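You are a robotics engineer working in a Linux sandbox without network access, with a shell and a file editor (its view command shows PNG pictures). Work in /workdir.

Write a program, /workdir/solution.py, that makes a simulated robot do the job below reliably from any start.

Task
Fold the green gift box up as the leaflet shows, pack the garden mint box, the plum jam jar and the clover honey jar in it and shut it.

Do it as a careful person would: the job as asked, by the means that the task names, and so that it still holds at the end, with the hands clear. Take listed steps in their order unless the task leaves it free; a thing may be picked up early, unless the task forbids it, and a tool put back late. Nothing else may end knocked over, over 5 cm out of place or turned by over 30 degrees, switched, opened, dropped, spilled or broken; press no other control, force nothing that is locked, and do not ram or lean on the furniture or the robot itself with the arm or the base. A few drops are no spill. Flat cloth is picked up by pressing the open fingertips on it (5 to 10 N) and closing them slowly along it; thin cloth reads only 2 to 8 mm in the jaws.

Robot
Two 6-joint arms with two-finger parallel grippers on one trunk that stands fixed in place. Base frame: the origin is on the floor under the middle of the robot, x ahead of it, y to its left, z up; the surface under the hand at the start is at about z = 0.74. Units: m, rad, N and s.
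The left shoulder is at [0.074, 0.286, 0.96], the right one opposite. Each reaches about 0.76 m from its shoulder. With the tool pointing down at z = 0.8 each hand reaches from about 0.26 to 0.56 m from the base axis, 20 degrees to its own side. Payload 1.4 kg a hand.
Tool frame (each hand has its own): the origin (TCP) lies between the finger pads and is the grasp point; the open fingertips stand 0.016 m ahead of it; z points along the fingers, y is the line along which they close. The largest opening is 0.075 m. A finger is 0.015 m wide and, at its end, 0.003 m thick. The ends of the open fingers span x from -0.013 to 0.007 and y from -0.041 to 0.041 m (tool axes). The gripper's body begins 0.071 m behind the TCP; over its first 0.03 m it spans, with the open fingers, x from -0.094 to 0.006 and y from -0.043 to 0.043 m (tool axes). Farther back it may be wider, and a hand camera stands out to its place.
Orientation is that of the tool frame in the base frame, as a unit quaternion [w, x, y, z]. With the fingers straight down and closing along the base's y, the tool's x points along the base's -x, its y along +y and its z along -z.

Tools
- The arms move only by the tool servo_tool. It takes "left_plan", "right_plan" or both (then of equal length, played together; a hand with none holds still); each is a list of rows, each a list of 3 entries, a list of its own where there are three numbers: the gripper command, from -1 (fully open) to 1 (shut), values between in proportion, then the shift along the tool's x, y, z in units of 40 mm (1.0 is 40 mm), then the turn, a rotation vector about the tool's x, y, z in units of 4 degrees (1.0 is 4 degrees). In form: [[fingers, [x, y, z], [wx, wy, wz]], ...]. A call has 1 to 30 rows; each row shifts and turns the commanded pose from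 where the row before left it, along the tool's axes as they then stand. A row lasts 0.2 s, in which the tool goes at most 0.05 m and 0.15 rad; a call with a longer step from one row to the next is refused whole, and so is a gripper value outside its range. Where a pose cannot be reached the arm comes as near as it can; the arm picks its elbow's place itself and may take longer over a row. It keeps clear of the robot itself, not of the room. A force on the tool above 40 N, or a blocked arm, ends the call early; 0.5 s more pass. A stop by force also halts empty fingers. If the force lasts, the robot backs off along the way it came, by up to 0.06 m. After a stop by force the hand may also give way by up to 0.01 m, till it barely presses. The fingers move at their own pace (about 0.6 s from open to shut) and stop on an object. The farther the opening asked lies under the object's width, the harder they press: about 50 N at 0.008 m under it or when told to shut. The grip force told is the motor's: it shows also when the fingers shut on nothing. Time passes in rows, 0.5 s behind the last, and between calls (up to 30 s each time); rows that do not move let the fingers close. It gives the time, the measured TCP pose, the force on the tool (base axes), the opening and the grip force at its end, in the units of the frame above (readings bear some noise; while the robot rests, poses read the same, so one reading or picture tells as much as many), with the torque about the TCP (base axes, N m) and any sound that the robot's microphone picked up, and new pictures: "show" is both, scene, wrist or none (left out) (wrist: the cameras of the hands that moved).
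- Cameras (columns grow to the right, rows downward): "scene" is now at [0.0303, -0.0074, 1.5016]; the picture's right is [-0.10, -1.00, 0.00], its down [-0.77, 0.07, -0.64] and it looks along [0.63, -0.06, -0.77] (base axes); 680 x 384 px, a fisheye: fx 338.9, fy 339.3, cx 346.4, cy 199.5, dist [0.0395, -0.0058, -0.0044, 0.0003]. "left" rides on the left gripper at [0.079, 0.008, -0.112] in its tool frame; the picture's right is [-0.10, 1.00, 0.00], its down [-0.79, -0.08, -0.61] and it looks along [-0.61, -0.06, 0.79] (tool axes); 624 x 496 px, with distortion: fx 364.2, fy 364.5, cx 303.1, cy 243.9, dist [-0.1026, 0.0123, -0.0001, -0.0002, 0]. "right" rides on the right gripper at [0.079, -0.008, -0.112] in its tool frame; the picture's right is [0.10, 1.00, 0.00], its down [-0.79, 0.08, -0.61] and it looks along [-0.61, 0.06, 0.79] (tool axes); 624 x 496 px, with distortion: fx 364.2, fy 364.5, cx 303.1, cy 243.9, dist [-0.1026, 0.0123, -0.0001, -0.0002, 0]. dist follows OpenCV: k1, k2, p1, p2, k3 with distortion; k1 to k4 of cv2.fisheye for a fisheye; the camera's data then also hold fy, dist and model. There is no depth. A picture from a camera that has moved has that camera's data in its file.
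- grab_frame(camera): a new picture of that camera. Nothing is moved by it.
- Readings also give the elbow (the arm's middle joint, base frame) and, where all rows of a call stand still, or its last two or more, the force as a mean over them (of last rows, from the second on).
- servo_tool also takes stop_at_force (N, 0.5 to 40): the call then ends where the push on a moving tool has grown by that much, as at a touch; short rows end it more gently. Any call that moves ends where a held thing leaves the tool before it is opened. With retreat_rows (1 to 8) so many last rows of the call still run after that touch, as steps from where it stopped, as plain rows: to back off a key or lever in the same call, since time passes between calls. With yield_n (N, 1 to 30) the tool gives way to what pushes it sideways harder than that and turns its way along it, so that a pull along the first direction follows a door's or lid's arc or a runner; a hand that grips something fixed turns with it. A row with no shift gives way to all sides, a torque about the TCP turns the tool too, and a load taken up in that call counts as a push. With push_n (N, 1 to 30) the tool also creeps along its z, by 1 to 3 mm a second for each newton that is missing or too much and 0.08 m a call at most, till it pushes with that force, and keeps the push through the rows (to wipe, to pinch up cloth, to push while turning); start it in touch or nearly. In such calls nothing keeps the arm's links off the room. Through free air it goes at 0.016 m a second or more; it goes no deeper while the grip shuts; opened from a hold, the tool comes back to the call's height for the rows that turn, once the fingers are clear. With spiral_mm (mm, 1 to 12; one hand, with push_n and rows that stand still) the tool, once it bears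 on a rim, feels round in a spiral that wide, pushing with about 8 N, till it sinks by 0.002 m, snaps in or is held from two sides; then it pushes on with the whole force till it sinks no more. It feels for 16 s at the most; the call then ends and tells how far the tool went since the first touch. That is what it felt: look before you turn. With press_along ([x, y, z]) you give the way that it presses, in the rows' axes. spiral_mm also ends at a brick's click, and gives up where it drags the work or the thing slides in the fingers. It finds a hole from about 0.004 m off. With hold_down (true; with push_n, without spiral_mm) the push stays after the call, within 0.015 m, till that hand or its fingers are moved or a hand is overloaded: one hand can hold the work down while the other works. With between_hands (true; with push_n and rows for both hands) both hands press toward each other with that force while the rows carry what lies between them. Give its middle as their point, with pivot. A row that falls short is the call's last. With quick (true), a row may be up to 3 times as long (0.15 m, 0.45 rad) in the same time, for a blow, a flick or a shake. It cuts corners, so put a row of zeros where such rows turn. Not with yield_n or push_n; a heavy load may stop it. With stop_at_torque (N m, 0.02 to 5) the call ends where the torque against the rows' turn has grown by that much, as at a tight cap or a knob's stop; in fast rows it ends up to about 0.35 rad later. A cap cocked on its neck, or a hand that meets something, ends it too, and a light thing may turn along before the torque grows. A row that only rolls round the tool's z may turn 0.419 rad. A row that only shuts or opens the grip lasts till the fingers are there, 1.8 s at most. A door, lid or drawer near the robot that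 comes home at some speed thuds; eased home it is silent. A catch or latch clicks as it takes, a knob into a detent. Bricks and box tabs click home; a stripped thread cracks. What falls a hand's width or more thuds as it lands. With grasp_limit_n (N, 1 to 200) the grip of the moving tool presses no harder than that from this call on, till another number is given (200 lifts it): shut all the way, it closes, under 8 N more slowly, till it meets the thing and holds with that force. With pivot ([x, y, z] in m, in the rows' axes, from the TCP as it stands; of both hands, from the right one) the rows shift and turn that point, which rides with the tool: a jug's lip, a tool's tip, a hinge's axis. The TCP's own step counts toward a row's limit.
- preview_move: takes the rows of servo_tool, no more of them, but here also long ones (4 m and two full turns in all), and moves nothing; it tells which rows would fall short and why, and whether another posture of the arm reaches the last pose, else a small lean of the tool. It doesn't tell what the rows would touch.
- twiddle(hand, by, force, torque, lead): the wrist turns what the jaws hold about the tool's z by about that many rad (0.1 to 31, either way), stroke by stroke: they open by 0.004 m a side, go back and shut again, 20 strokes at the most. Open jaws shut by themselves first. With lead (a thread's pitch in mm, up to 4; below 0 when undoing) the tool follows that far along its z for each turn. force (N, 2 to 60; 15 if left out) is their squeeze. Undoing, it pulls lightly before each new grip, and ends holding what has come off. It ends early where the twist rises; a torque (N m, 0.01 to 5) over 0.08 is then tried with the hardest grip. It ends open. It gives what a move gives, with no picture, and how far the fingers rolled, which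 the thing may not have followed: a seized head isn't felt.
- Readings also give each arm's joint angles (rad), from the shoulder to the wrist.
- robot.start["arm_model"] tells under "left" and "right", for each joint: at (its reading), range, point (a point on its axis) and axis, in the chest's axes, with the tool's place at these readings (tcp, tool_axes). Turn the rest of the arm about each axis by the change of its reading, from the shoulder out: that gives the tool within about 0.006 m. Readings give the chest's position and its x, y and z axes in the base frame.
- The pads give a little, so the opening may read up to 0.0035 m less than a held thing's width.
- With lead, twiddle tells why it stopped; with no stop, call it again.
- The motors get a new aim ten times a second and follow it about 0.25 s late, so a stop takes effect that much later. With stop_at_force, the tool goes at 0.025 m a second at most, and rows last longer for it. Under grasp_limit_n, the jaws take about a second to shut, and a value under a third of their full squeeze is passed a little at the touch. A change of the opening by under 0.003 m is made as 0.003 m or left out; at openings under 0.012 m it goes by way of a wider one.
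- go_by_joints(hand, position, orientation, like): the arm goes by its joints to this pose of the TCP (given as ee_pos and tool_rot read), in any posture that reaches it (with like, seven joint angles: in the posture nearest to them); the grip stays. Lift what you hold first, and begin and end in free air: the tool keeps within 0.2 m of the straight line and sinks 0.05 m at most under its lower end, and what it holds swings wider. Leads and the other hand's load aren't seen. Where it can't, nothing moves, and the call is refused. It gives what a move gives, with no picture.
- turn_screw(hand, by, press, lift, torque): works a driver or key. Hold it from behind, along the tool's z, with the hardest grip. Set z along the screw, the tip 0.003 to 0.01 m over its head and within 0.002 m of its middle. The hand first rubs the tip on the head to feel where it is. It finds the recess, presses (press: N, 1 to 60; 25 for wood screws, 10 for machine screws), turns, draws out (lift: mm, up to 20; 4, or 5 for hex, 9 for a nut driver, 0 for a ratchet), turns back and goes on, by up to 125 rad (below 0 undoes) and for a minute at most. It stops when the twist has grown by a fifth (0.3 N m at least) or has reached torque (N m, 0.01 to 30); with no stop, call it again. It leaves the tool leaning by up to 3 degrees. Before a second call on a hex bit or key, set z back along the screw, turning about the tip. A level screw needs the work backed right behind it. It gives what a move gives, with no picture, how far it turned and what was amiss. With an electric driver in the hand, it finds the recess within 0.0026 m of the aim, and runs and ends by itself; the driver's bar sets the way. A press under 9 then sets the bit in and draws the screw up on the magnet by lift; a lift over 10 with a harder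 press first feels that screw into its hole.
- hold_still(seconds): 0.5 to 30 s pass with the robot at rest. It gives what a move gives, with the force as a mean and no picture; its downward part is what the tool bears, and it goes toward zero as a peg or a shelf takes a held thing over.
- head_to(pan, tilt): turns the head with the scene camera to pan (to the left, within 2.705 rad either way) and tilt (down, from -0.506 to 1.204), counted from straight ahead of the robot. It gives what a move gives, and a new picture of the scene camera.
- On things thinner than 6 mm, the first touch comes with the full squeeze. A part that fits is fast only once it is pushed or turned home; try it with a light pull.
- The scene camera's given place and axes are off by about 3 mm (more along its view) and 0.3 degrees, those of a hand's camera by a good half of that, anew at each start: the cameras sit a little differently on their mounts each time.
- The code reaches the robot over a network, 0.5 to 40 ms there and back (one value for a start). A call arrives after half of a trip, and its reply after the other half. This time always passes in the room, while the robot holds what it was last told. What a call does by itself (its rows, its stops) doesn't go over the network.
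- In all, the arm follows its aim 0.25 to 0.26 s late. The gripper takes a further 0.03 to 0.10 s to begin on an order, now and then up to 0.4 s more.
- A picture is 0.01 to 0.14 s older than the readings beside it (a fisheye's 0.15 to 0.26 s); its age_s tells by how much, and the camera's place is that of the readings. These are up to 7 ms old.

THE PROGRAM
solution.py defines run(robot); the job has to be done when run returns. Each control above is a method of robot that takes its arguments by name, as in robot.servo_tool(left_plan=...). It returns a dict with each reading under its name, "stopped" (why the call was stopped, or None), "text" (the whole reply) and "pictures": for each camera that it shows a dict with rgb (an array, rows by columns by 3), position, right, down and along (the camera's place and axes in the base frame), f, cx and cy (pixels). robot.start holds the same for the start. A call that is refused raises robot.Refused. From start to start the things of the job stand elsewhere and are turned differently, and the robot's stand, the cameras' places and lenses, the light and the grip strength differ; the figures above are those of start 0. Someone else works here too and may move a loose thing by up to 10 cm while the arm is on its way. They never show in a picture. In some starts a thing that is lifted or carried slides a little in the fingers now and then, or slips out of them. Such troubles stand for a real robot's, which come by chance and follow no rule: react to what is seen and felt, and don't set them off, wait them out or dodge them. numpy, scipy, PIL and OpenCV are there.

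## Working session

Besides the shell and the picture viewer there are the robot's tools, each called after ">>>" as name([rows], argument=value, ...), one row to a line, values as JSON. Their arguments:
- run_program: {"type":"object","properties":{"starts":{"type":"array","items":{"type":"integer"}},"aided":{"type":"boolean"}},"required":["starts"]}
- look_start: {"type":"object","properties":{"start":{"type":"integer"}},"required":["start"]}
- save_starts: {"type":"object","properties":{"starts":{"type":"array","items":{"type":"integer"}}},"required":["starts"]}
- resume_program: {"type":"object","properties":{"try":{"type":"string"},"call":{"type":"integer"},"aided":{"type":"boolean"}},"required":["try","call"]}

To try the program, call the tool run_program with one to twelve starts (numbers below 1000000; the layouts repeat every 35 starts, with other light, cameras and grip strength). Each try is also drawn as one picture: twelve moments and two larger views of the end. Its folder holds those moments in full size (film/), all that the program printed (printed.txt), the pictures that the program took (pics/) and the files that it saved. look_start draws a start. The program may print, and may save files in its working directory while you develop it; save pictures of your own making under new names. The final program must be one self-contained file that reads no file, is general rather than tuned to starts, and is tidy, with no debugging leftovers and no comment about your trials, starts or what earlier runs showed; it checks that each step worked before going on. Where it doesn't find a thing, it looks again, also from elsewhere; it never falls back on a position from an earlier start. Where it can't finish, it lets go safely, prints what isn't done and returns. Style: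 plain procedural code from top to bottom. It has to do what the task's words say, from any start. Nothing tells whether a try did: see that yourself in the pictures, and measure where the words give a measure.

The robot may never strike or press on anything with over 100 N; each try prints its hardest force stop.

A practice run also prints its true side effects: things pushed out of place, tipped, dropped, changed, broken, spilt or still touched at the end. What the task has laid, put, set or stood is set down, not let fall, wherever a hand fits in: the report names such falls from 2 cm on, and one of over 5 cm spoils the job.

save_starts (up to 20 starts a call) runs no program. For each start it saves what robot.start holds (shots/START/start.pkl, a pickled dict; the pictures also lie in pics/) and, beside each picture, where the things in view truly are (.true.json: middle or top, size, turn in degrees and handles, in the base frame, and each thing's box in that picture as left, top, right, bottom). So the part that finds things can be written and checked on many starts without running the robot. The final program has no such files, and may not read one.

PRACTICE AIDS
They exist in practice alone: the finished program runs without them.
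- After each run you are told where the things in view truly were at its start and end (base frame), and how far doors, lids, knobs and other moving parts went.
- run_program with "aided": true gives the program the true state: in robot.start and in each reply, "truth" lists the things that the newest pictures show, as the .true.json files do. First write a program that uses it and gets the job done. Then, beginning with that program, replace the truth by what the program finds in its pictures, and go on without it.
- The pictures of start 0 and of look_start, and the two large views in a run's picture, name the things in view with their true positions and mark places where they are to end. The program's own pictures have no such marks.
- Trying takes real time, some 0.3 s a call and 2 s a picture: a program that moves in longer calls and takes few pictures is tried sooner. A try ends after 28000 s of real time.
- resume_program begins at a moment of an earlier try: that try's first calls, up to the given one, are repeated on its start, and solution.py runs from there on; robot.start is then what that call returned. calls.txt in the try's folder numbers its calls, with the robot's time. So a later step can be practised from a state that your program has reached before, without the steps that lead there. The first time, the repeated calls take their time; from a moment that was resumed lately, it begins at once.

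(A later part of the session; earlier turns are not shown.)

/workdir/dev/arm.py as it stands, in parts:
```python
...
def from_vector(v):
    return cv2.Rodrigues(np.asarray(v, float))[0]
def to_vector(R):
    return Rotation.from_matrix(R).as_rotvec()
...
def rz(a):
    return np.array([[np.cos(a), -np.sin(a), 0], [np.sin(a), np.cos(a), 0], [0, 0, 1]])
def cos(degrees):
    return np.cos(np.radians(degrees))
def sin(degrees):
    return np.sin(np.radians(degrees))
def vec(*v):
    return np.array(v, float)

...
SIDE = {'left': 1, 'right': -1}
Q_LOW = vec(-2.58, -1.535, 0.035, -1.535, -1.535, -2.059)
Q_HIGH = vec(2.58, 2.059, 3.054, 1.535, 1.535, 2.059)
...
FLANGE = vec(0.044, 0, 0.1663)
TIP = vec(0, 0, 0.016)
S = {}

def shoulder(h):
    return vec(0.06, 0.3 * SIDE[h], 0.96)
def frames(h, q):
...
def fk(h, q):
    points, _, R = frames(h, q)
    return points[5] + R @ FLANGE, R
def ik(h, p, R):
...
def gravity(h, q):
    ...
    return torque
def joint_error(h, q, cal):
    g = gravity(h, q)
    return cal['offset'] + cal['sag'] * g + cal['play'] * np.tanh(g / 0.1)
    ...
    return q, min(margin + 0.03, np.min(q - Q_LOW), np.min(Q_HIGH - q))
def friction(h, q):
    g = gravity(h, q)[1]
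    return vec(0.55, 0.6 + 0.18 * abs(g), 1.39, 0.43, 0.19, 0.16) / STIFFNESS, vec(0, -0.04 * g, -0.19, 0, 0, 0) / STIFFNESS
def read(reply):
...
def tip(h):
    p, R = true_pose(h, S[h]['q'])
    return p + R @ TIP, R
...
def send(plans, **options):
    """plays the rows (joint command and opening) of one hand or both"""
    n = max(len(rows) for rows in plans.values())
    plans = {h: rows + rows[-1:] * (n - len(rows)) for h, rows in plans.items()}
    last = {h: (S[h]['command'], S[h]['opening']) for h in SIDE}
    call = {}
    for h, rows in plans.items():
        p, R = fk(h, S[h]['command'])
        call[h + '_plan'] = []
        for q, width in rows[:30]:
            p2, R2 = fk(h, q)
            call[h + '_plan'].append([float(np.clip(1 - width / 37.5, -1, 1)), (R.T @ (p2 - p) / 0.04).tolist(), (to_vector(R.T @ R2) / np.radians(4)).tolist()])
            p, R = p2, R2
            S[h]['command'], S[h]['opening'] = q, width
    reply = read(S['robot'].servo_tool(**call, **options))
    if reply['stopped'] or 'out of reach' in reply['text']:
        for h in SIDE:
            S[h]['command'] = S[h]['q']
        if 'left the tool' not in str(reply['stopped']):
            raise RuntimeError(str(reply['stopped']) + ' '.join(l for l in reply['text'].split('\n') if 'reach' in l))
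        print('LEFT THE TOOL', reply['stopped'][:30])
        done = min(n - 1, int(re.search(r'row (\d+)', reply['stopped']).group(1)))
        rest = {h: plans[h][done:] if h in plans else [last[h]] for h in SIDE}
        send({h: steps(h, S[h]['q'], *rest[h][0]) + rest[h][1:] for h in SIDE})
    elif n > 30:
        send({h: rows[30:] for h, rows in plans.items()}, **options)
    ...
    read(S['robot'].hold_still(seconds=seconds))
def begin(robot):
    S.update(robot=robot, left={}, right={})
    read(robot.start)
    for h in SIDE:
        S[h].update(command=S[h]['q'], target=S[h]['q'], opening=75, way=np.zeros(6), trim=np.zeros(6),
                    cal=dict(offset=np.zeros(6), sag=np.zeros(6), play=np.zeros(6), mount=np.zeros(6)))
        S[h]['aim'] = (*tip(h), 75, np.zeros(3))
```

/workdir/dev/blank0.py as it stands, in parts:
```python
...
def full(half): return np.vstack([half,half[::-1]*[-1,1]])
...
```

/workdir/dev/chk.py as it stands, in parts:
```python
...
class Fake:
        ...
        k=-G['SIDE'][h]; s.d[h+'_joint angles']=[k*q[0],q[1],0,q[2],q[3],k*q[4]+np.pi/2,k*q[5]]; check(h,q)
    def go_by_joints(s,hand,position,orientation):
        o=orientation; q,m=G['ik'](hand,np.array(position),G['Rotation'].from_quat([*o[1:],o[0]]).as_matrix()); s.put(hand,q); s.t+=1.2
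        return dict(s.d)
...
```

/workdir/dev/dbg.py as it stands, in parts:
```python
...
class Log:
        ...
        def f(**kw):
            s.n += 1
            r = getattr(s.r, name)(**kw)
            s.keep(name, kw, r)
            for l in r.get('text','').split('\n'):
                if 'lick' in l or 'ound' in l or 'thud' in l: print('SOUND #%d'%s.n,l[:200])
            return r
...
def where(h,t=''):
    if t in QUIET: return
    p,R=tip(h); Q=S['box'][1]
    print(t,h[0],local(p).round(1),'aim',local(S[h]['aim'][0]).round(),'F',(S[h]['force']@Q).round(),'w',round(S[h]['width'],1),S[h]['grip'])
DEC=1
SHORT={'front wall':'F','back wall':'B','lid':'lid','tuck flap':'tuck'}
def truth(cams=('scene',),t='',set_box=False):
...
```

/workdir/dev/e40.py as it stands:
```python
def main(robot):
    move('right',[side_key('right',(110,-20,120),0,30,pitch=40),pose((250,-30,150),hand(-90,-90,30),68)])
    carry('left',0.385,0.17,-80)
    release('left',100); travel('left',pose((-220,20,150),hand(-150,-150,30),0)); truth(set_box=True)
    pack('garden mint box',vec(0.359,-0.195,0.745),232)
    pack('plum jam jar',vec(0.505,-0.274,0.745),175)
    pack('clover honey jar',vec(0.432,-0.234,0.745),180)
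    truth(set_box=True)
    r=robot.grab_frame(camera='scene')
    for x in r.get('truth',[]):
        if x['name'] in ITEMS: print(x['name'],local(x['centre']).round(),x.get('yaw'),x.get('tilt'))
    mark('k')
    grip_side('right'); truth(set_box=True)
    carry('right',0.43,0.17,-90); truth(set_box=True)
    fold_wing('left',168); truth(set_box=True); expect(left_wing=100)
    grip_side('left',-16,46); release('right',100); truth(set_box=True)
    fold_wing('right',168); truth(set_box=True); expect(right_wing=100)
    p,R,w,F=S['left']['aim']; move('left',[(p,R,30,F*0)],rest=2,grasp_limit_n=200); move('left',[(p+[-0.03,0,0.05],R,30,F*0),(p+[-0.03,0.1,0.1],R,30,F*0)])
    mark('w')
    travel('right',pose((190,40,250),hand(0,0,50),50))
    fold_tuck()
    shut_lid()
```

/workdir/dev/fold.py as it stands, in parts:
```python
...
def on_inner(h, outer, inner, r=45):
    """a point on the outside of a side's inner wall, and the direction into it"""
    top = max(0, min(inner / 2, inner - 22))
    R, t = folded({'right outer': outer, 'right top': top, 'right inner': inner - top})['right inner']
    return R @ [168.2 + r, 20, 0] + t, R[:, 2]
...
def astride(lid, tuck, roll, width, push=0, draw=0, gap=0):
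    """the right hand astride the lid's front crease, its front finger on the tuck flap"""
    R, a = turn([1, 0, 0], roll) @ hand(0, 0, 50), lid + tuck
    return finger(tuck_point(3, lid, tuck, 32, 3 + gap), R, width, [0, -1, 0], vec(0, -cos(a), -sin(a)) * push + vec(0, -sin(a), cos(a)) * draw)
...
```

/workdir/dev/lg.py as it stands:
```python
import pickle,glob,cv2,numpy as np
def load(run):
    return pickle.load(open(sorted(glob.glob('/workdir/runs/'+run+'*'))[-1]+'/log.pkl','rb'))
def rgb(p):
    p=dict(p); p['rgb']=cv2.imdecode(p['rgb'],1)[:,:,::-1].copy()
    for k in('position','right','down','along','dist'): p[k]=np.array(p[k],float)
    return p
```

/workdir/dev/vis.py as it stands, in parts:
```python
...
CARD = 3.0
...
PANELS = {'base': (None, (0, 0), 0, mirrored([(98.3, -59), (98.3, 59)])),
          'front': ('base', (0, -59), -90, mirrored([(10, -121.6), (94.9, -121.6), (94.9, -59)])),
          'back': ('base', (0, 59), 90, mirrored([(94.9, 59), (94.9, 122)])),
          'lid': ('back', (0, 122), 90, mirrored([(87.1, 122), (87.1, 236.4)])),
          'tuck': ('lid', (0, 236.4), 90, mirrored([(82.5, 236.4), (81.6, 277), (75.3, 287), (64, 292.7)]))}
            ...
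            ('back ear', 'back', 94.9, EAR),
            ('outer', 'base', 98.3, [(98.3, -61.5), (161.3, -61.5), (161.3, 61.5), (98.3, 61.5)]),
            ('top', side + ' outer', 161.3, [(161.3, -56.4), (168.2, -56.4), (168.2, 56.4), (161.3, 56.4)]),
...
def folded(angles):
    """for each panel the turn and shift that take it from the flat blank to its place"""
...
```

View /workdir/dev/t.jpg

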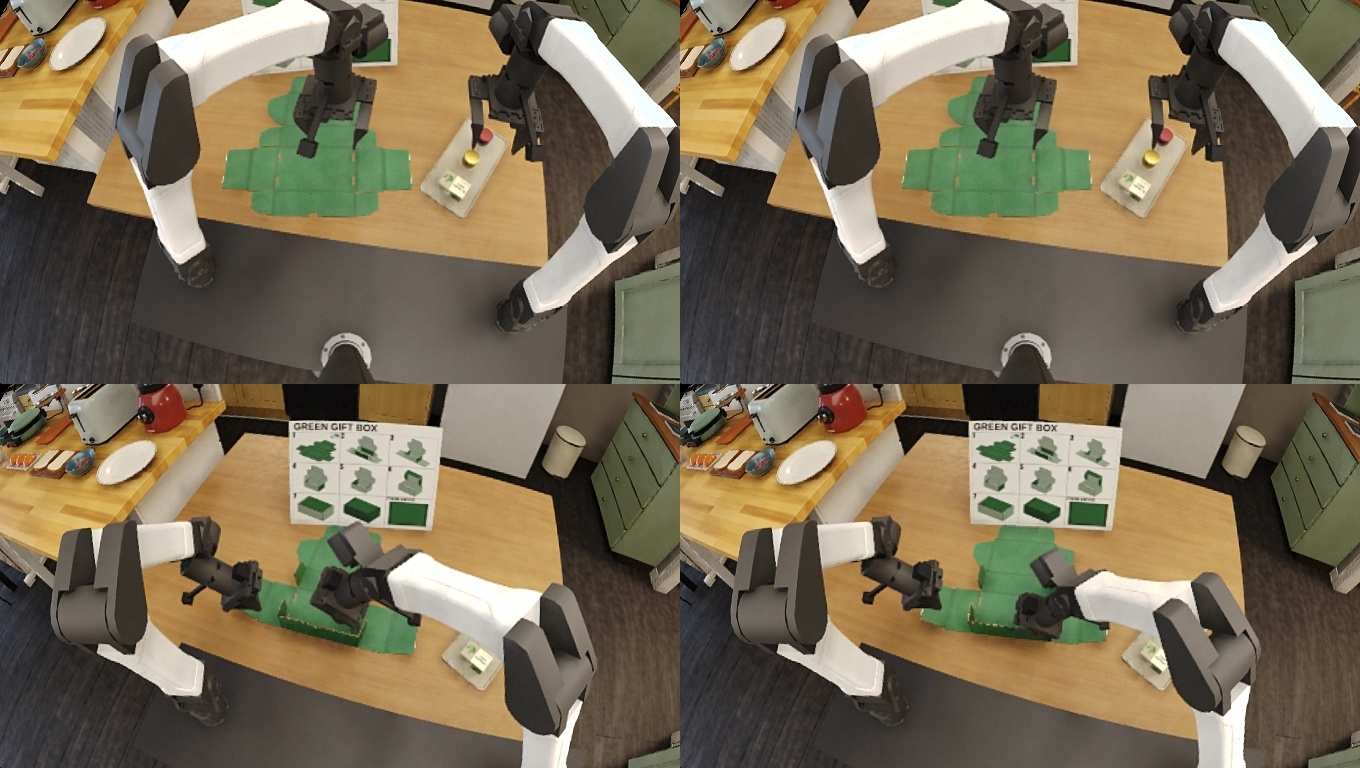

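```bash
cd /workdir/dev && cp vis.py vis0.py && cp arm.py arm0.py && cp fold.py old/fold_v2.py && cat > see.py <<'E'

# ---------------------------------------------------------------- seeing the box
NAMES = list(PANELS)
def blank_map():
    """the number of the panel at each millimetre of the flat blank, -1 beside it"""
    image = np.full((600, 600), -1, np.int16)
    for i, name in enumerate(NAMES):
        cv2.fillPoly(image, [np.int32((np.array(PANELS[name][3]) + [300, 200]) * 16)], i, shift=4)
    return image
BLANK = blank_map()
def panel_at(xy):
    i = np.clip(np.rint(xy + [300, 200]), 0, 599).astype(int)
    return BLANK[i[..., 1], i[..., 0]]
def blank_edges():
    """points along the panels' edges: the panel, the place, the outward normal, and whether the edge is cut"""
    rows = []
    for i, name in enumerate(NAMES):
        outline = np.array(PANELS[name][3], float)
        for a, b in zip(outline, np.roll(outline, -1, 0)):
            length = np.linalg.norm(b - a)
            out = vec(b[1] - a[1], a[0] - b[0]) / length
            out *= np.sign(out @ (a - outline.mean(0)))
            for s in np.arange(3 + (length - 6) % 6 / 2, length - 2.9, 6):
                p = a + (b - a) * s / length
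                tab = abs(p[0]) > 225 and 17 < abs(p[1]) < 45
                if not tab and np.hypot(p[0], p[1] + 121.6) > 13:
                    rows.append([i, *p, CARD / 2, *out, 0, panel_at(p + 1.2 * out) < 0])
    rows = np.array(rows)
    return rows[:, 0].astype(int), rows[:, 1:4], rows[:, 4:7], rows[:, 7] > 0
EDGE_PANEL, EDGE_POINT, EDGE_OUT, EDGE_CUT = blank_edges()
def carried_by(name):
    return {name} | (carried_by(PANELS[name][0]) if PANELS[name][0] else set())
CARRIES = np.array([[crease in carried_by(name) for crease in NAMES[1:]] for name in NAMES])

# what is estimated: the box's x, y and turn, its crease angles, then for each camera the errors of its mount and of the arm under it
BOX = 2 + len(NAMES)
SLOT = {'scene': slice(BOX, BOX + 6), 'left': slice(BOX + 6, BOX + 36), 'right': slice(BOX + 36, BOX + 66)}
ARM_DOUBT = np.r_[[0.002] * 3, [0.003] * 3, [0.007] * 3, [0.01] * 3, [0.035] * 6, 0.001, 0.002, 0.002, 0.006, 0.01, 0.005, 0.001, 0.001, 0.001, 0.002, 0.003, 0.005]
DOUBT = np.diag(np.r_[[0.02] * 3, [0.002] * (BOX - 3), [0.003] * 3, [0.005] * 3, ARM_DOUBT, ARM_DOUBT] ** 2)
KNOWN = np.zeros(len(DOUBT))
def box_frame():
    return vec(KNOWN[0], KNOWN[1], TABLE), rz(KNOWN[2])
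def angle(name):
    return np.degrees(KNOWN[2 + NAMES.index(name)])
def panels_in_room():
    origin, Q = box_frame()
    placed = folded({name: angle(name) for name in NAMES[1:]})
    return np.array([Q @ placed[name][0] for name in NAMES]), np.array([origin + Q @ placed[name][1] / 1000 for name in NAMES])
def as_view(camera, picture):
    """a picture with its greenness and the look of wood at each pixel"""
    view = dict(picture, camera=camera, slip=np.zeros(6), axes=np.c_[picture['right'], picture['down'], picture['along']])
    red, green, blue = np.log(cv2.GaussianBlur(picture['rgb'].astype(np.float32), (0, 0), 0.7) + 8).transpose(2, 0, 1)
    view['green'], view['wood'] = green - red, np.float32((red - blue > 0.28) & (green - red < -0.07))
    if camera in SIDE:
        offset, turned = S[camera]['eye']
        R = view['axes'] @ turned.T
        view['q'] = ik(camera, picture['position'] - R @ offset, R)[0]
    return view
def camera_pose(view):
    """the camera's true place and axes, and how they shift and turn with each of its errors"""
    h, errors = view['camera'], KNOWN[SLOT[view['camera']]]
    if h in SIDE:
        p, R = true_pose(h, view['q'])
        C, A = p + R @ S[h]['eye'][0], R @ S[h]['eye'][1]
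    else:
        C, A = vec(*view['position']), view['axes']
    C, A = C + A @ errors[:3] + view['slip'][:3], from_vector(view['slip'][3:]) @ A @ from_vector(errors[3:6])
    moves = [np.c_[A.T, np.zeros((3, 3))], np.c_[np.zeros((3, 3)), A.T]]
    if h in SIDE:
        points, axes, _ = frames(h, view['q'] + joint_error(h, view['q']))
        joints, g = np.c_[np.cross(axes, C - points), axes], gravity(h, view['q'])[:, None]
        moves += [np.eye(3, 6), np.c_[np.cross(np.eye(3), C - shoulder(h)), np.eye(3)], joints, joints * g, joints * np.tanh(g / 0.1)]
    return C, A, np.vstack(moves)
def project(view, q):
    """the pixels of points that are given in the camera's axes"""
    k, r = view['dist'], np.hypot(q[..., 0], q[..., 1]) + 1e-9
    t = np.arctan2(r, q[..., 2])
    if view['model'] == 'fisheye':
        scale = t * np.polyval([*k[3::-1], 1], t * t) / r
    else:
        t = np.tan(np.minimum(t, 1.05))
        scale = t * np.polyval([k[4], k[1], k[0], 1], t * t) / r
    return np.stack([view['f'] * q[..., 0] * scale + view['cx'], view['fy'] * q[..., 1] * scale + view['cy']], -1)
def pick(image, pixels):
    pixels = np.float32(pixels)
    return cv2.remap(image, pixels[..., 0], pixels[..., 1], cv2.INTER_LINEAR)
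def first_hit(C, P, turns, shifts, spared):
    """how far from the camera the rays toward these points meet the card, as a share of the points' distance"""
    start, way = np.einsum('kj,kji->ki', C - shifts, turns) * 1000, (P - C) @ turns * 1000
    share = (CARD / 2 - start[:, None, 2]) / (way[..., 2] + 1e-9)
    number = np.arange(len(NAMES))[:, None]
    hit = (panel_at(start[:, None, :2] + share[..., None] * way[..., :2]) == number) & (share > 0) & (number != spared)
    return np.where(hit, share, np.inf).min(0)
def match_edges(view, reach, turns, shifts, chosen):
    """seeks the card's edges within so many pixels of where they should be; gives points, panels, gradients, offsets and how many are belied"""
    C, A, _ = camera_pose(view)
    panel, R = EDGE_PANEL[chosen], turns[EDGE_PANEL[chosen]]
    P = np.einsum('nij,nj->ni', R, EDGE_POINT[chosen] / 1000) + shifts[panel]
    out = np.einsum('nij,nj->ni', R, EDGE_OUT[chosen])
    distance = np.linalg.norm(P - C, axis=1)
    ray, face = (P - C) / distance[:, None], R[:, :, 2]
    face = -face * np.sign((face * ray).sum(1))[:, None]
    side = np.cross(np.cross(face, out), ray)
    side *= (np.sign((side * out).sum(1)) / (np.linalg.norm(side, axis=1) + 1e-9))[:, None]
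    band = -(face * side).sum(1) * CARD / 1000
    rim = P + np.where(EDGE_CUT[chosen, None], face, side) * CARD / 2000
    pixel = project(view, (rim - C) @ A)
    normal = project(view, (rim + side * 0.001 - C) @ A) - pixel
    gain = np.linalg.norm(normal, axis=1) * 1000 + 1e-6
    band = np.where(EDGE_CUT[chosen], np.maximum(band, 0), 0) * gain
    seen = ((pixel > 4) & (pixel < np.array(view['green'].shape[::-1]) - 5)).all(1) & (distance > 0.06) & (gain > 200)
    seen &= first_hit(C, P, turns, shifts, panel) > 1 - 0.004 / distance
    backed = np.isfinite(first_hit(C, rim + side * ((band + 3) / gain)[:, None], turns, shifts, -1))
    seen &= np.isfinite(first_hit(C, rim - side * (2.5 / gain)[:, None], turns, shifts, -1)) & (~backed | (band > 0.9))
    if not seen.any():
        return np.zeros((0, 3)), panel[:0], np.zeros((0, 3)), np.zeros(0), 0
    P, panel, pixel, normal, side, gain, band, backed = (a[seen] for a in (P, panel, pixel, normal, side, gain, band, backed))
    stride = np.where(backed, np.maximum(0.5, band / 6), 0.5)[:, None]
    n = int(2 * reach) + 1
    offsets = np.arange(-n - 12, n + 13) * stride
    line = pixel[:, None] + (offsets + (backed * band / 2)[:, None])[..., None] * (normal * 1000 / gain[:, None])[:, None]
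    green, wood = pick(view['green'], line), pick(view['wood'], line)
    def at(profile, k):
        return profile[:, 12 + k:profile.shape[1] - 12 + k]
    def strength(k):
        return np.where(backed[:, None], np.minimum(at(green, k - 7), at(green, k + 7)) - at(green, k), at(green, k - 2) - at(green, k + 2))
    before, here, after = strength(-1), strength(0), strength(1)
    beyond = np.where(backed[:, None], at(green, 7) > 0.15, np.maximum(at(wood, 6), at(wood, 12) * (band > 2)[:, None]) > 0.5)
    found = (here > 0.1) & (here >= before) & (here > after) & (at(green, -6) > 0.15) & beyond & (np.abs(at(offsets, 0)) <= reach)
    exact = at(offsets, 0) + stride * (before - after) / (2 * np.minimum(before + after - 2 * here, -1e-6))
    best = np.where(found, np.abs(exact) - 2 * here, np.inf).argmin(1)
    offset, ok = exact[np.arange(len(P)), best], found.any(1)
    belied = ~ok & ((wood[:, n + 6] > 0.5) | (green[:, n + 9:n + 19].min(1) > 0.2))
    return P[ok], panel[ok], (side * gain[:, None])[ok], offset[ok], belied.sum()
def fit(views, reaches, prior, slack, free=len(KNOWN)):
    """moves the estimate till the card's edges lie on those in the pictures; gives its new doubt and the number of edges that agree"""
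    weight = np.linalg.inv(DOUBT[:free, :free])
    loose = np.diag(1 / np.repeat(slack, 3) ** 2)
    for reach in reaches:
        turns, shifts = panels_in_room()
        parents = [NAMES.index(PANELS[name][0]) for name in NAMES[1:]]
        hinges = np.array([turns[k] @ vec(*PANELS[name][1], CARD / 2) / 1000 + shifts[k] for k, name in zip(parents, NAMES[1:])])
        axes = np.array([turns[k] @ vec(sin(PANELS[name][2]), -cos(PANELS[name][2]), 0) for k, name in zip(parents, NAMES[1:])])
        H, b, own, agree = weight.copy(), weight @ (prior - KNOWN)[:free], [], 0
        for view in views:
            P, panel, g, offset, _ = match_edges(view, reach, turns, shifts, EDGE_PANEL >= 0)
            C, _, moves = camera_pose(view)
            J, K = np.zeros((len(P), len(KNOWN))), -np.c_[g, np.cross(P - C, g)]
            J[:, :2], J[:, 2] = g[:, :2], np.cross(P - shifts[0], g)[:, 2]
            J[:, 3:BOX] = (np.cross(axes, P[:, None] - hinges) * g[:, None]).sum(2) * CARRIES[panel]
            J[:, SLOT[view['camera']]] = K @ moves.T
            w = 0.5 / (1 + (offset / max(0.8, reach / 3)) ** 2) / max(1, reach / 4)
            J = J[:, :free]
            U, V, c = np.linalg.inv(K.T * w @ K + loose), K.T * w @ J, K.T * w @ offset - loose @ view['slip']
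            H += J.T * w @ J - V.T @ U @ V
            b += J.T * w @ offset - V.T @ U @ c
            own.append((U, V, c))
            view['agree'] = (np.abs(offset) < 1.2).sum()
            agree += view['agree']
        step = np.linalg.solve(H, b)
        KNOWN[:free] += step
        for view, (U, V, c) in zip(views, own):
            view['slip'] += U @ (c - V @ step)
    return np.linalg.inv(H), agree
def search_box(views, span, step, turn_span, turn_step):
    """tries the box all around the present estimate and keeps the pose that covers most green and least wood"""
    flat = np.mgrid[-230:231:23, -115:300:23].reshape(2, -1).T
    panel = panel_at(flat)
    flat, panel = np.c_[flat, np.full(len(flat), CARD)][panel >= 0], panel[panel >= 0]
    turns, shifts = panels_in_room()
    P = np.einsum('nij,nj->ni', turns[panel], flat / 1000) + shifts[panel] - shifts[0]
    grid = np.mgrid[-span:span + 1e-6:step, -span:span + 1e-6:step, 0:1].reshape(3, -1).T
    yaws = np.radians(np.arange(-turn_span, turn_span + 0.1, turn_step))
    score = np.zeros((len(yaws), len(grid))) - 20 * np.linalg.norm(grid, axis=1) - np.abs(yaws)[:, None]
    for view in views:
        C, A, _ = camera_pose(view)
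        evidence = np.float32(view['green'] > 0.15) - view['wood']
        for i, yaw in enumerate(yaws):
            score[i] += pick(evidence, project(view, (grid[:, None] + P @ rz(yaw).T + shifts[0] - C) @ A)).sum(1)
    i, k = np.unravel_index(score.argmax(), score.shape)
    KNOWN[:3] += [*grid[k, :2], yaws[i]]
    return score.max() / len(P)
def search_crease(views, name, low, high):
    """tries a crease at all angles of this range and keeps the one whose edges agree best"""
    i, likely = NAMES.index(name), angle(name)
    chosen, scores = CARRIES[EDGE_PANEL, i - 1], {}
    for degrees in np.arange(low, high + 1, 3):
        KNOWN[2 + i] = np.radians(degrees)
        turns, shifts = panels_in_room()
        scores[degrees] = -0.03 * abs(degrees - likely)
        for view in views:
            offset, belied = match_edges(view, 4, turns, shifts, chosen)[3:]
            scores[degrees] += np.exp(-(offset / 2.5) ** 2).sum() - 0.5 * belied
    best = max(scores, key=scores.get)
    KNOWN[2 + i] = np.radians(best)
    return scores[best]
E
python3 - <<'E'
s=open('/workdir/dev/arm.py').read()
a=s.index("def joint_error("); b=s.index("def friction(")
s=s[:a]+'''def joint_error(h, q):
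    offset, sag, play = KNOWN[SLOT[h]][12:].reshape(3, 6)
    g = gravity(h, q)
    return offset + sag * g + play * np.tanh(g / 0.1)
def true_pose(h, q):
    shift, twist = KNOWN[SLOT[h]][6:12].reshape(2, 3)
    p, R = fk(h, q + joint_error(h, q))
    Q = from_vector(twist)
    return Q @ (p - shoulder(h)) + shoulder(h) + shift, Q @ R
def reading_for(h, p, R):
    shift, twist = KNOWN[SLOT[h]][6:12].reshape(2, 3)
    Q = from_vector(twist)
    q, margin = ik(h, Q.T @ (p - shoulder(h) - shift) + shoulder(h), Q.T @ R)
    q = q - joint_error(h, q)
    return q, min(margin + 0.03, np.min(q - Q_LOW), np.min(Q_HIGH - q))
'''+s[b:]
s=s.replace("TIP = vec(0, 0, 0.016)\n","TIP = vec(0, 0, 0.016)\nTABLE = 0.74\n")
a=s.index("def begin(")
s=s[:a]+'''def begin(robot):
    S.update(robot=robot, left={}, right={})
    read(robot.start)
    for h in SIDE:
        picture, (w, *xyz) = robot.start['pictures'][h], robot.start[h + '_tool_rot']
        R = Rotation.from_quat([*xyz, w]).as_matrix()
        S[h]['eye'] = R.T @ (picture['position'] - vec(*robot.start[h + '_ee_pos'])), R.T @ np.c_[picture['right'], picture['down'], picture['along']]
        S[h].update(command=S[h]['q'], target=S[h]['q'], opening=75, way=np.zeros(6), trim=np.zeros(6), aim=(*tip(h), 75, np.zeros(3)))
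'''
open('/workdir/dev/arm.py','w').write(s)
E
cat > v1.py <<'E'
import pickle,time
exec(''.join(open('/workdir/dev/'+f).read() for f in ('arm.py','vis.py','see.py')))
np.set_printoptions(suppress=True,linewidth=200,precision=4)
class R0:
    def __init__(s,st): s.start=st
if __name__=='__main__':
  for h in SIDE:
    E=[];D=[]
    for s in range(35):
        d=pickle.load(open(f'/workdir/shots/{s}/start.pkl','rb')); begin(R0(d)); E.append(np.r_[S[h]['eye'][0]*1000,np.degrees(to_vector(S[h]['eye'][1]))]); D.append((fk(h,S[h]['q'])[0]-d[h+'_ee_pos'])*1000)
        if s<3: print(d['pictures'][h]['f'],d['pictures'][h]['dist'])
    print(np.mean(E,0),np.std(E,0),np.mean(D,0),np.std(D,0))
E
python3 v1.py
```

```text
364.2 [-0.1026  0.0123 -0.0001 -0.0002  0.    ]
364.2 [-0.1026  0.0123 -0.0001 -0.0002  0.    ]
364.2 [-0.1026  0.0123 -0.0001 -0.0002  0.    ]
[  78.8942    7.8992 -111.8098  -28.4167  -31.3735   91.7509] [0.3491 0.3374 0.1682 0.0605 0.071  0.0634] [-0.0065  0.0098  0.0242] [0.189  0.2326 0.2255]
364.2 [-0.1026  0.0123 -0.0001 -0.0002  0.    ]
364.2 [-0.1026  0.0123 -0.0001 -0.0002  0.    ]
364.2 [-0.1026  0.0123 -0.0001 -0.0002  0.    ]
[  79.08     -7.6661 -112.4614  -30.5418  -27.7273   81.0911] [0.4131 0.3999 0.1767 0.0766 0.0863 0.075 ] [-0.026  -0.0541  0.0038] [0.2073 0.2284 0.1826]
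```

```bash
cd /workdir/dev && cat > v2.py <<'E'
from v1 import *
import v1,sys
from lg import load,rgb
D0=DOUBT.copy()
def draw(view,reach=3):
    im=view['rgb'][:,:,::-1].copy(); turns,shifts=panels_in_room(); C,A,_=camera_pose(view)
    W=np.einsum('nij,nj->ni',turns[EDGE_PANEL],EDGE_POINT/1000)+shifts[EDGE_PANEL]
    k=2; im=cv2.resize(im,None,fx=k,fy=k,interpolation=cv2.INTER_CUBIC)
    for u in project(view,(W-C)@A): cv2.circle(im,(int(u[0]*k+1),int(u[1]*k+1)),1,(255,0,0),-1)
    P,_,g,o,_=match_edges(view,reach,turns,shifts,EDGE_PANEL>=0)
    if len(P):
      for u,e in zip(project(view,(P+g*(o/(g*g).sum(1))[:,None]-C)@A),o): cv2.circle(im,(int(u[0]*k+1),int(u[1]*k+1)),2,(0,255,255) if abs(e)<1.2 else (0,0,255),-1)
    return im
def show_cal():
    print('box',KNOWN[:2],np.degrees(KNOWN[2]).round(2),'scene',(KNOWN[SLOT['scene']][:3]*1000).round(1),np.degrees(KNOWN[SLOT['scene']][3:]).round(2))
    for h in SIDE:
        e=KNOWN[SLOT[h]]; print(h[0],'cam',(e[:3]*1000).round(1),np.degrees(e[3:6]).round(2),'mount',(e[6:9]*1000).round(1),np.degrees(e[9:12]).round(2),'off/sag/play',*np.degrees(e[12:]).reshape(3,6).round(2))
def calibrate(scene,views,verbose=True):
    KNOWN[:]=0; DOUBT[:]=D0; KNOWN[:3]=0.42,0.22,-np.pi/2
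    t=time.time(); sc=search_box(scene,0.18,0.018,170,10); search_box(scene,0.015,0.005,9,3); t1=time.time()
    prior=KNOWN.copy()
    DOUBT[:],n=fit(scene,(8,4,3,2),prior,(.0005,.001)); N=[n]
    for v in views:
        P,n=fit([v],(45,30,20,12,8,5,3,2) if DOUBT[SLOT[v['camera']],SLOT[v['camera']]].trace()>0.002 else (12,8,5,3,2),KNOWN.copy(),(.0005,.002)); N.append(n); DOUBT[:]=P
    t2=time.time(); DOUBT[:]=D0
    for v in views: v['slip'][:]=0
    DOUBT[:],n=fit(scene+views,(4,3,2,2),prior,(.0005,.002))
    if verbose: print('search',round(sc,2),N,n,'time',round(t1-t,1),round(t2-t1,1),round(time.time()-t2,1))
def get(run):
    log=load(run); st=dict(log[0][3]); st['pictures']={c:rgb(p) for c,p in st['pictures'].items()}; begin(R0(st))
    V=[as_view(c,rgb(p)) for n,name,kw,r in log[1:] for c,p in r['pictures'].items()]
    return log,V
if __name__=='__main__':
  for run in ('005_start5','005_start4'):
    log,V=get(run); print([t for t in log[0][3]['truth'] if t['name']=='green gift box'][0])
    scene=[v for v in V if v['camera']=='scene'][:1]; W=[v for v in V if v['camera']!='scene']
    calibrate(scene,W); show_cal()
    print('slip',np.std([v['slip'] for v in W],0)*[1000,1000,1000,57,57,57])
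  cv2.imwrite('t.jpg',np.hstack([draw(W[3]),draw(W[40])])[::1,::1][:,:]); cv2.imwrite('t.jpg',cv2.resize(cv2.imread('t.jpg'),None,fx=.7,fy=.7,interpolation=cv2.INTER_AREA))
E
python3 v2.py
```

```text
{'name': 'green gift box', 'centre': [0.359, 0.138, 0.741], 'size': [0.196, 0.118, 0.003], 'yaw': -82.0, 'tilt': 0, 'foot_top_z': [0.74, 0.743]}
search 0.95 [np.int64(229), np.int64(155), np.int64(166), np.int64(141), np.int64(128), np.int64(131), np.int64(149), np.int64(147), np.int64(163), np.int64(159), np.int64(99), np.int64(109), np.int64(105), np.int64(93), np.int64(99), np.int64(112), np.int64(159), np.int64(118), np.int64(153), np.int64(102), np.int64(104), np.int64(148), np.int64(158), np.int64(179), np.int64(167), np.int64(154), np.int64(156), np.int64(135), np.int64(163), np.int64(157), np.int64(134), np.int64(151), np.int64(181), np.int64(171), np.int64(157), np.int64(159), np.int64(154), np.int64(149), np.int64(152), np.int64(165), np.int64(169), np.int64(163), np.int64(196), np.int64(180), np.int64(109), np.int64(139), np.int64(126), np.int64(148), np.int64(137), np.int64(166), np.int64(139), np.int64(102), np.int64(147), np.int64(150), np.int64(153), np.int64(150), np.int64(154), np.int64(176), np.int64(176), np.int64(167), np.int64(146)] 8999 time 0.2 1.4 0.9
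box [0.3577 0.1397] -81.75 scene [ 0.2  1.2 -0.4] [-0.21  0.08  0.27]
l cam [ 1.  -1.3 -0.1] [-0.2  -0.06 -0.04] mount [-6.1  0.5 -0.7] [ 0.34 -0.45  0.03] off/sag/play [ 0.34 -0.71  0.17 -1.37  1.07  1.67] [0.   0.06 0.04 0.46 0.34 0.02] [ 0.   -0.    0.    0.11  0.08  0.22]
r cam [-0.8  0.4  2.1] [-0.16  0.17  0.16] mount [12.6  3.3 -1.7] [-0.03 -0.16  0.07] off/sag/play [ 0.91 -0.76  0.07  3.01  2.78  0.33] [0.   0.03 0.12 0.25 0.5  0.01] [ 0.   -0.    0.    0.04  0.06  0.11]
slip [0.3969 0.2843 0.3011 0.0823 0.0856 0.1195]
{'name': 'green gift box', 'centre': [0.315, 0.091, 0.741], 'size': [0.196, 0.118, 0.003], 'yaw': -86.0, 'tilt': 0, 'foot_top_z': [0.74, 0.743]}
search 0.89 [np.int64(211), np.int64(145), np.int64(166), np.int64(141), np.int64(139), np.int64(119), np.int64(144), np.int64(140), np.int64(134), np.int64(149), np.int64(147), np.int64(165), np.int64(91), np.int64(109), np.int64(113), np.int64(97), np.int64(104), np.int64(110), np.int64(103), np.int64(111), np.int64(150), np.int64(160), np.int64(110), np.int64(103), np.int64(158), np.int64(166), np.int64(156), np.int64(127), np.int64(165), np.int64(153), np.int64(131), np.int64(153), np.int64(155), np.int64(172), np.int64(131), np.int64(154), np.int64(107), np.int64(116), np.int64(118), np.int64(124), np.int64(129), np.int64(97), np.int64(151), np.int64(155), np.int64(158), np.int64(143), np.int64(170), np.int64(139), np.int64(118), np.int64(153), np.int64(155), np.int64(120), np.int64(121), np.int64(115), np.int64(124), np.int64(100), np.int64(128), np.int64(139), np.int64(134), np.int64(103), np.int64(130)] 8207 time 0.1 1.4 0.8
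box [0.3215 0.0878] -86.27 scene [ 0.1 -1.6 -2.9] [0.03 0.01 0.1 ]
l cam [ 1.9 -0.5  1.1] [-0.23  0.06  0.  ] mount [-2.2 -0.1  1.4] [ 0.37 -0.36  0.02] off/sag/play [ 0.2  -0.71  0.24 -2.79  1.37 -1.92] [0.   0.05 0.06 0.55 0.57 0.03] [ 0.   -0.    0.    0.06  0.03  0.34]
r cam [0.5 1.3 2.1] [-0.04  0.22  0.15] mount [3.  1.6 1.5] [-0.02 -1.03  0.02] off/sag/play [ 0.27 -0.24  0.92 -1.46  2.1   0.18] [0.   0.07 0.   0.54 0.36 0.03] [ 0.   -0.    0.    0.1   0.15  0.25]
slip [0.3412 0.2947 0.2406 0.0896 0.0856 0.1303]
```

View /workdir/dev/t.jpg

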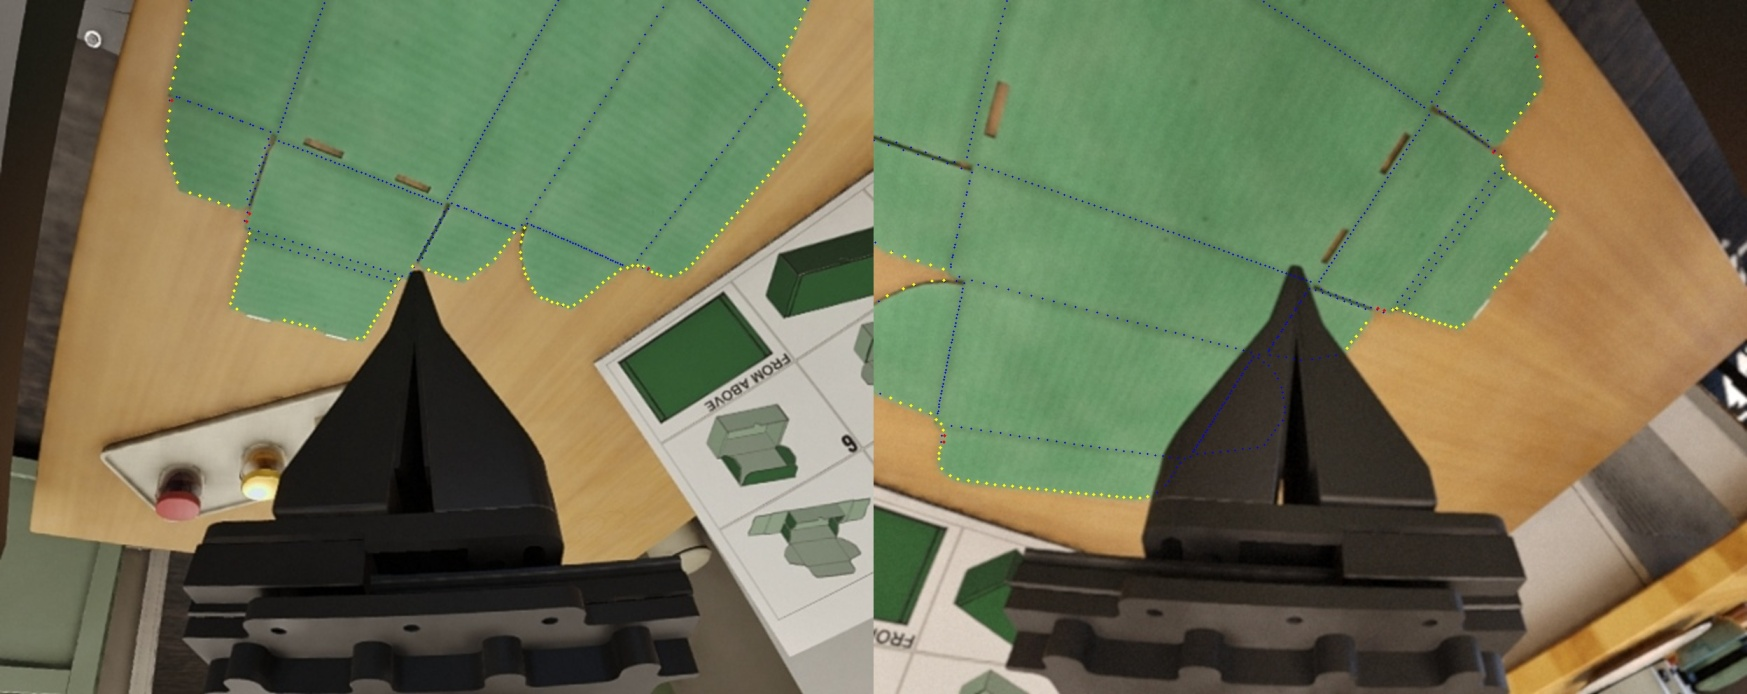

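```bash
cd /workdir/dev && cat > v3.py <<'E'
from v2 import *
import collections
work={h:[] for h in SIDE}
for run in ('061','065','068','070','071','072','073'):
    for n,name,kw,r in load(run):
        if name=='servo_tool':
            S.update(left={},right={}); read(r)
            for h in SIDE:
                if h+'_plan' in kw and fk(h,S[h]['q'])[0][2]<0.85: work[h].append(S[h]['q'])
def tips(): 
    o={}
    for h in SIDE:
        T=[true_pose(h,q) for q in work[h][::4]]; c,Q=box_frame(); o[h]=np.array([(p+R@TIP-c)@Q*1000 for p,R in T])
    return o
acc=collections.defaultdict(list)
for run in ('005_start5','005_start4'):
    log,V=get(run); scene=[v for v in V if v['camera']=='scene'][:1]; W=[v for v in V if v['camera']!='scene']
    calibrate(scene,W,False); T0=tips(); turns,shifts=panels_in_room(); c,Q=box_frame()
    for v in W+scene:
        P,pa,g,o,_=match_edges(v,3,turns,shifts,EDGE_PANEL>=0); L=(P-c)@Q*1000; C=camera_pose(v)[0]
        for l,k,gg,oo,p in zip(L,pa,g,o,P):
            i=np.argmin(np.linalg.norm(EDGE_POINT-l,axis=1)+(EDGE_PANEL!=k)*9); n=EDGE_OUT[i]; gain=gg@Q@n/1000
            key=(NAMES[k].replace('left ','').replace('right ',''),round(abs(n[0]),2),round(n[1],2))
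            if gain>0.35: acc[key].append((oo/gain,(C-p)@Q@n>0,v['camera']=='scene'))
    rng=np.random.default_rng(0)
    for n in (6,10,14):
        E=[]
        for t in range(3):
            sub=[W[i] for i in np.r_[rng.choice(30,n,False),30+rng.choice(30,n,False)]]
            for v in sub+scene: v['slip'][:]=0
            calibrate(scene,sub,False); T=tips(); E.append([np.sqrt(((T[h]-T0[h])**2).mean(0)) for h in SIDE])
        print(run,n,np.round(np.sqrt((np.array(E)**2).mean(0)),1).tolist())
for k,v in acc.items():
    v=np.array(v,float); m=lambda s:'%5.2f(%d)'%(np.median(v[s,0]) if s.any() else 0,s.sum())
    print(k,'near',m((v[:,1]>0)&(v[:,2]==0)),'far',m((v[:,1]==0)&(v[:,2]==0)),'scene',m(v[:,2]>0))
E
python3 v3.py
```

```text
005_start5 6 [[1.0, 1.1, 1.3], [0.6, 0.7, 2.0]]
005_start5 10 [[0.5, 0.3, 0.8], [0.4, 0.5, 1.9]]
005_start5 14 [[0.5, 0.9, 0.7], [0.5, 0.5, 1.1]]
005_start4 6 [[1.0, 2.2, 2.1], [1.3, 1.5, 1.1]]
005_start4 10 [[1.1, 1.0, 1.0], [0.8, 0.9, 1.2]]
005_start4 14 [[0.5, 0.9, 1.6], [0.2, 0.7, 0.4]]
('front', np.float64(0.0), np.float64(-1.0)) near  0.08(391) far -0.02(1540) scene  0.05(42)
('lid', np.float64(1.0), np.float64(0.0)) near  0.55(50) far  0.22(165) scene  0.21(4)
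('tuck', np.float64(0.0), np.float64(1.0)) near  0.00(0) far  0.03(1510) scene  0.00(0)
('tuck', np.float64(0.45), np.float64(0.89)) near  0.00(0) far -0.00(281) scene  0.00(0)
('tuck', np.float64(0.85), np.float64(0.53)) near  0.20(1) far -0.09(141) scene  0.00(0)
('tuck', np.float64(1.0), np.float64(0.02)) near -0.05(254) far -0.23(678) scene -1.35(16)
('back ear', np.float64(0.02), np.float64(-1.0)) near  1.99(11) far  0.00(0) scene  0.00(0)
('back ear', np.float64(1.0), np.float64(-0.0)) near -0.10(116) far  0.04(694) scene -0.45(20)
('back ear', np.float64(0.49), np.float64(0.87)) near  0.00(0) far  0.33(678) scene -0.68(1)
('back ear', np.float64(0.11), np.float64(0.99)) near  0.00(0) far -0.07(876) scene  0.00(0)
('outer', np.float64(1.0), np.float64(-0.0)) near  0.68(16) far  0.61(156) scene  0.00(0)
('outer', np.float64(0.0), np.float64(1.0)) near -1.27(17) far -1.01(294) scene -3.23(2)
('top', np.float64(0.0), np.float64(1.0)) near -0.41(8) far -0.45(144) scene -0.88(2)
('inner', np.float64(1.0), np.float64(-0.0)) near -0.05(12) far  0.12(725) scene  0.25(28)
('inner', np.float64(0.06), np.float64(1.0)) near -0.36(13) far -0.11(1308) scene -1.29(20)
('wing', np.float64(0.38), np.float64(-0.93)) near  0.48(378) far  0.22(36) scene  0.00(0)
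('wing', np.float64(0.64), np.float64(-0.77)) near  0.30(272) far  0.25(74) scene -0.70(6)
('wing', np.float64(0.79), np.float64(-0.62)) near  0.17(306) far  0.19(190) scene -1.30(12)
('wing', np.float64(0.87), np.float64(-0.49)) near  0.21(150) far  0.20(160) scene -0.98(8)
('wing', np.float64(1.0), np.float64(0.0)) near -0.01(130) far  0.06(765) scene -0.56(18)
('wing', np.float64(0.34), np.float64(0.94)) near  0.00(0) far  0.04(1409) scene  0.00(0)
('front ear', np.float64(1.0), np.float64(-0.0)) near -0.02(95) far  0.07(521) scene -0.25(20)
('front ear', np.float64(0.49), np.float64(-0.87)) near  0.16(61) far  0.14(403) scene  0.04(16)
('front ear', np.float64(0.11), np.float64(-0.99)) near -0.22(99) far -0.26(491) scene -0.12(15)
('outer', np.float64(0.0), np.float64(-1.0)) near -1.06(180) far -1.36(113) scene -2.00(4)
('top', np.float64(0.0), np.float64(-1.0)) near -0.17(78) far -0.67(47) scene  0.51(4)
('inner', np.float64(0.06), np.float64(-1.0)) near -0.02(657) far -0.25(412) scene -0.52(40)
('lid', np.float64(0.0), np.float64(1.0)) near  0.00(0) far -0.06(137) scene  0.00(0)
('back', np.float64(1.0), np.float64(0.0)) near  0.00(0) far  3.68(3) scene  0.00(0)
('front ear', np.float64(0.02), np.float64(1.0)) near  2.02(32) far  0.00(0) scene  0.00(0)
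('front', np.float64(1.0), np.float64(0.0)) near  0.00(0) far  3.89(1) scene  0.00(0)
```

```bash
cd /workdir/dev && sed -i 's/\[(98.3, -61.5), (161.3, -61.5), (161.3, 61.5), (98.3, 61.5)\]/[(98.3, -60.5), (161.3, -60.5), (161.3, 60.5), (98.3, 60.5)]/' vis.py && cat > v4.py <<'E'
from v2 import *
TN={'front wall':'front','back wall':'back','lid':'lid','tuck flap':'tuck'}
for s in SIDE: TN.update({s+' front ear':s+' front ear',s+' back ear':s+' back ear',s+' outer wall':s+' outer',s+' wall top':s+' top',s+' inner wall':s+' inner',s+' lid wing':s+' wing'})
AB={n:''.join(w[0] for w in n.split()) if ' ' in n else n[0].upper() for n in NAMES}
def frames_of(runs):
    ang={}; box=None; out=[]
    for run in runs:
        for n,name,kw,r in load(run):
            if name=='grab_frame':
                for t in r.get('truth',[]):
                    k=t['name'].replace('green gift box','').strip()
                    if k in TN: ang[TN[k]]=t['now']
                    if k=='': box=(*t['centre'][:2],np.radians(t['yaw']))
                if out and out[-1][0]==(run,n-1): out[-1]=((run,n),box,dict(ang),dict(out[-1][3],**r['pictures']))
                elif box: out.append(((run,n),box,dict(ang),dict(r['pictures'])))
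    return out
def track(views,loose):
    DOUBT[:BOX]=0; DOUBT[:,:BOX]=0
    DOUBT[:BOX,:BOX]=np.diag(np.r_[.01,.01,.1,np.radians([loose.get(n,1.5) for n in NAMES[1:]])]**2)
    prior=KNOWN.copy()
    search_box(views,0.02,0.005,9,3)
    P,n=fit(views,(6,4,3),prior,(.001,.003),BOX)
    for k in loose: search_crease(views,k,np.degrees(prior[2+NAMES.index(k)])-30,np.degrees(prior[2+NAMES.index(k)])+30)
    return fit(views,(4,3,2,2),prior,(.001,.003),BOX)
if __name__=='__main__':
    log,V=get('005_start5'); calibrate([v for v in V if v['camera']=='scene'][:1],[v for v in V if v['camera']!='scene'],False)
    g=KNOWN[:3]-[0.359,0.138,np.radians(-82)]; print(g)
    rng=np.random.default_rng(0); last={}; ims=[]
    for key,box,ang,pics in frames_of(sys.argv[1].split(',')):
        views=[as_view(c,rgb(p)) for c,p in pics.items()]
        loose={k:15 for k in ang if abs(ang[k]-last.get(k,0))>4 and 'top' not in k}; last=ang
        KNOWN[:3]=box+g*[1,1,0]+rng.normal(0,1,3)*[.006,.006,.05]; KNOWN[3:BOX]=np.radians([ang.get(n,0)+rng.normal()*(10 if n in loose else 1) for n in NAMES[1:]])
        P,n=track(views,loose); sd=np.sqrt(np.diag(P)); e=KNOWN[:3]-box-g*[1,1,0]
        print(key[1],'+'.join(c[0] for c in pics),n,'%.1f %.1f %.1f'%(e[0]*1e3,e[1]*1e3,np.degrees(e[2])),'(%.1f)'%(max(sd[:2])*1e3),' '.join('%s %.0f:%+.0f~%.0f'%(AB[k],ang[k],angle(k)-ang[k],np.degrees(sd[2+NAMES.index(k)])) for k in list(loose)[:7]))
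        if str(key[1]) in sys.argv[2:]: ims.append(draw(views[0])[150:700,300:1000])
    if ims: cv2.imwrite('t.jpg',np.hstack(ims))
E
python3 v4.py 061 | head -16; python3 v4.py 061,065 | tail -12; python3 v4.py 061,065,068,070,071,072 | tail -62 | awk 'NR%2==0'
```

```text
[-0.0014  0.0017  0.0042]
16 s 102 -0.9 0.0 -0.3 (2.7) ri 23:-2~5
26 s 174 -0.5 -0.2 -0.3 (2.7) F 17:-4~2
37 s 218 -2.7 0.9 -0.0 (2.6) li 26:-4~5
50 s 146 -2.3 -1.2 0.4 (2.7) rw 10:+0~4
70 s 222 -4.5 -0.2 -0.1 (2.7) lbe 67:+2~2
83 s 212 -2.1 0.3 0.1 (2.7) lbe 87:+2~2
101 s 127 -2.5 -1.3 0.3 (2.7) rbe 44:-1~4
112 s 163 -2.0 -0.1 0.5 (2.7) rbe 87:+6~2
131 s+r 154 0.1 0.7 -0.3 (2.8) rfe -14:+7~4 F 141:-17~14
136 s+l 266 1.4 -0.2 -0.4 (1.2) rfe -1:-2~1 F 84:-0~1
145 s 213 0.6 -0.2 -0.3 (2.8) 
152 s+r 264 0.3 0.9 -0.1 (1.1) rfe 145:+22~2
155 s 216 2.0 0.3 -0.2 (2.7) rfe 83:-2~2
166 s 190 2.2 1.0 -0.4 (2.9) 
172 s+l 265 1.2 0.5 -0.5 (1.1) lfe 143:+2~3
25 s+r 156 -1.2 1.0 0.1 (2.9) rfe -59:-0~2 rw 10:+1~5 F 154:-6~3 li 26:+16~15
30 s+l 256 1.5 -0.1 0.3 (1.2) rfe -31:+1~1 F 91:-0~0 lfe -31:+1~2
37 s 218 0.5 -0.2 0.2 (2.7) 
44 s+r 267 0.7 1.7 0.3 (1.1) rfe 144:+29~3
47 s 228 2.3 0.1 0.2 (2.7) rfe 82:-3~3
58 s 185 0.6 0.0 0.1 (2.8) 
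65 s+l 264 1.4 0.0 0.2 (1.1) lfe 146:+26~3
68 s 200 1.9 0.4 0.2 (2.9) lfe 83:-0~4
73 s 218 1.6 0.6 0.6 (2.6) 
83 s 241 3.1 0.8 0.3 (2.7) 
94 s+r 299 1.6 2.6 0.1 (1.7) rw 34:-2~11
97 s 244 0.7 0.7 0.2 (2.6) 
77 s 148 3.6 0.7 0.0 (2.7) ri 115:-4~15
81 s 149 3.8 1.9 -0.0 (2.7) ri 122:-12~15
87 s 147 2.4 0.5 0.2 (2.8) 
91 s 144 3.1 1.1 0.1 (2.8) 
95 s 144 2.2 1.2 -0.0 (2.8) 
100 s 133 1.9 1.0 0.1 (2.8) ri 111:+13~15
106 s 137 3.3 1.4 0.2 (2.8) 
110 s 139 1.7 1.9 0.1 (2.8) 
114 s 137 2.1 1.6 -0.0 (2.8) 
119 s 134 1.6 1.4 -0.1 (2.8) ri 111:+3~15
125 s 134 2.1 0.9 -0.1 (2.8) 
129 s 134 2.0 1.8 -0.2 (2.8) 
133 s 131 2.0 1.1 0.0 (2.8) 
2 s 151 3.7 2.4 -0.1 (2.7) ri 125:+21~15 ro 90:+13~15 rfe 90:-18~15
6 s 145 3.7 1.4 -0.1 (2.8) ri 118:+7~15
12 s 142 3.3 0.6 -0.1 (2.8) ri 71:-3~15
16 s 139 2.3 1.4 0.1 (2.7) ri 110:-12~15
21 s 144 2.5 1.9 -0.1 (2.7) 
25 s 153 2.4 1.2 -0.1 (2.7) ri 92:+15~15
7 s 299 3.7 1.4 -0.3 (2.6) 
68 s 225 3.3 1.3 -0.4 (2.7) 
78 s+l 64 2.7 -11.5 0.1 (3.4) lw 158:-8~15
90 s 138 3.6 -0.5 -0.1 (2.8) 
100 s 204 4.5 2.2 0.5 (2.7) rw 98:-1~1
114 s 225 2.4 0.2 -1.1 (2.8) L 32:-0~1 T 48:+0~2
126 s 200 3.4 -0.1 -0.2 (2.7) 
130 s 150 1.4 0.5 0.0 (2.8) L 46:+5~2 T 72:-5~9
134 s 117 -1.4 -0.6 -0.3 (2.9) L 69:-18~3 T 63:-1~14
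138 s 99 -0.4 -1.9 -0.3 (3.1) L 85:-3~3
145 s 157 0.4 -0.2 -0.9 (3.0) T 36:-2~10
150 s 186 -0.9 -0.9 -0.8 (2.9) 
```

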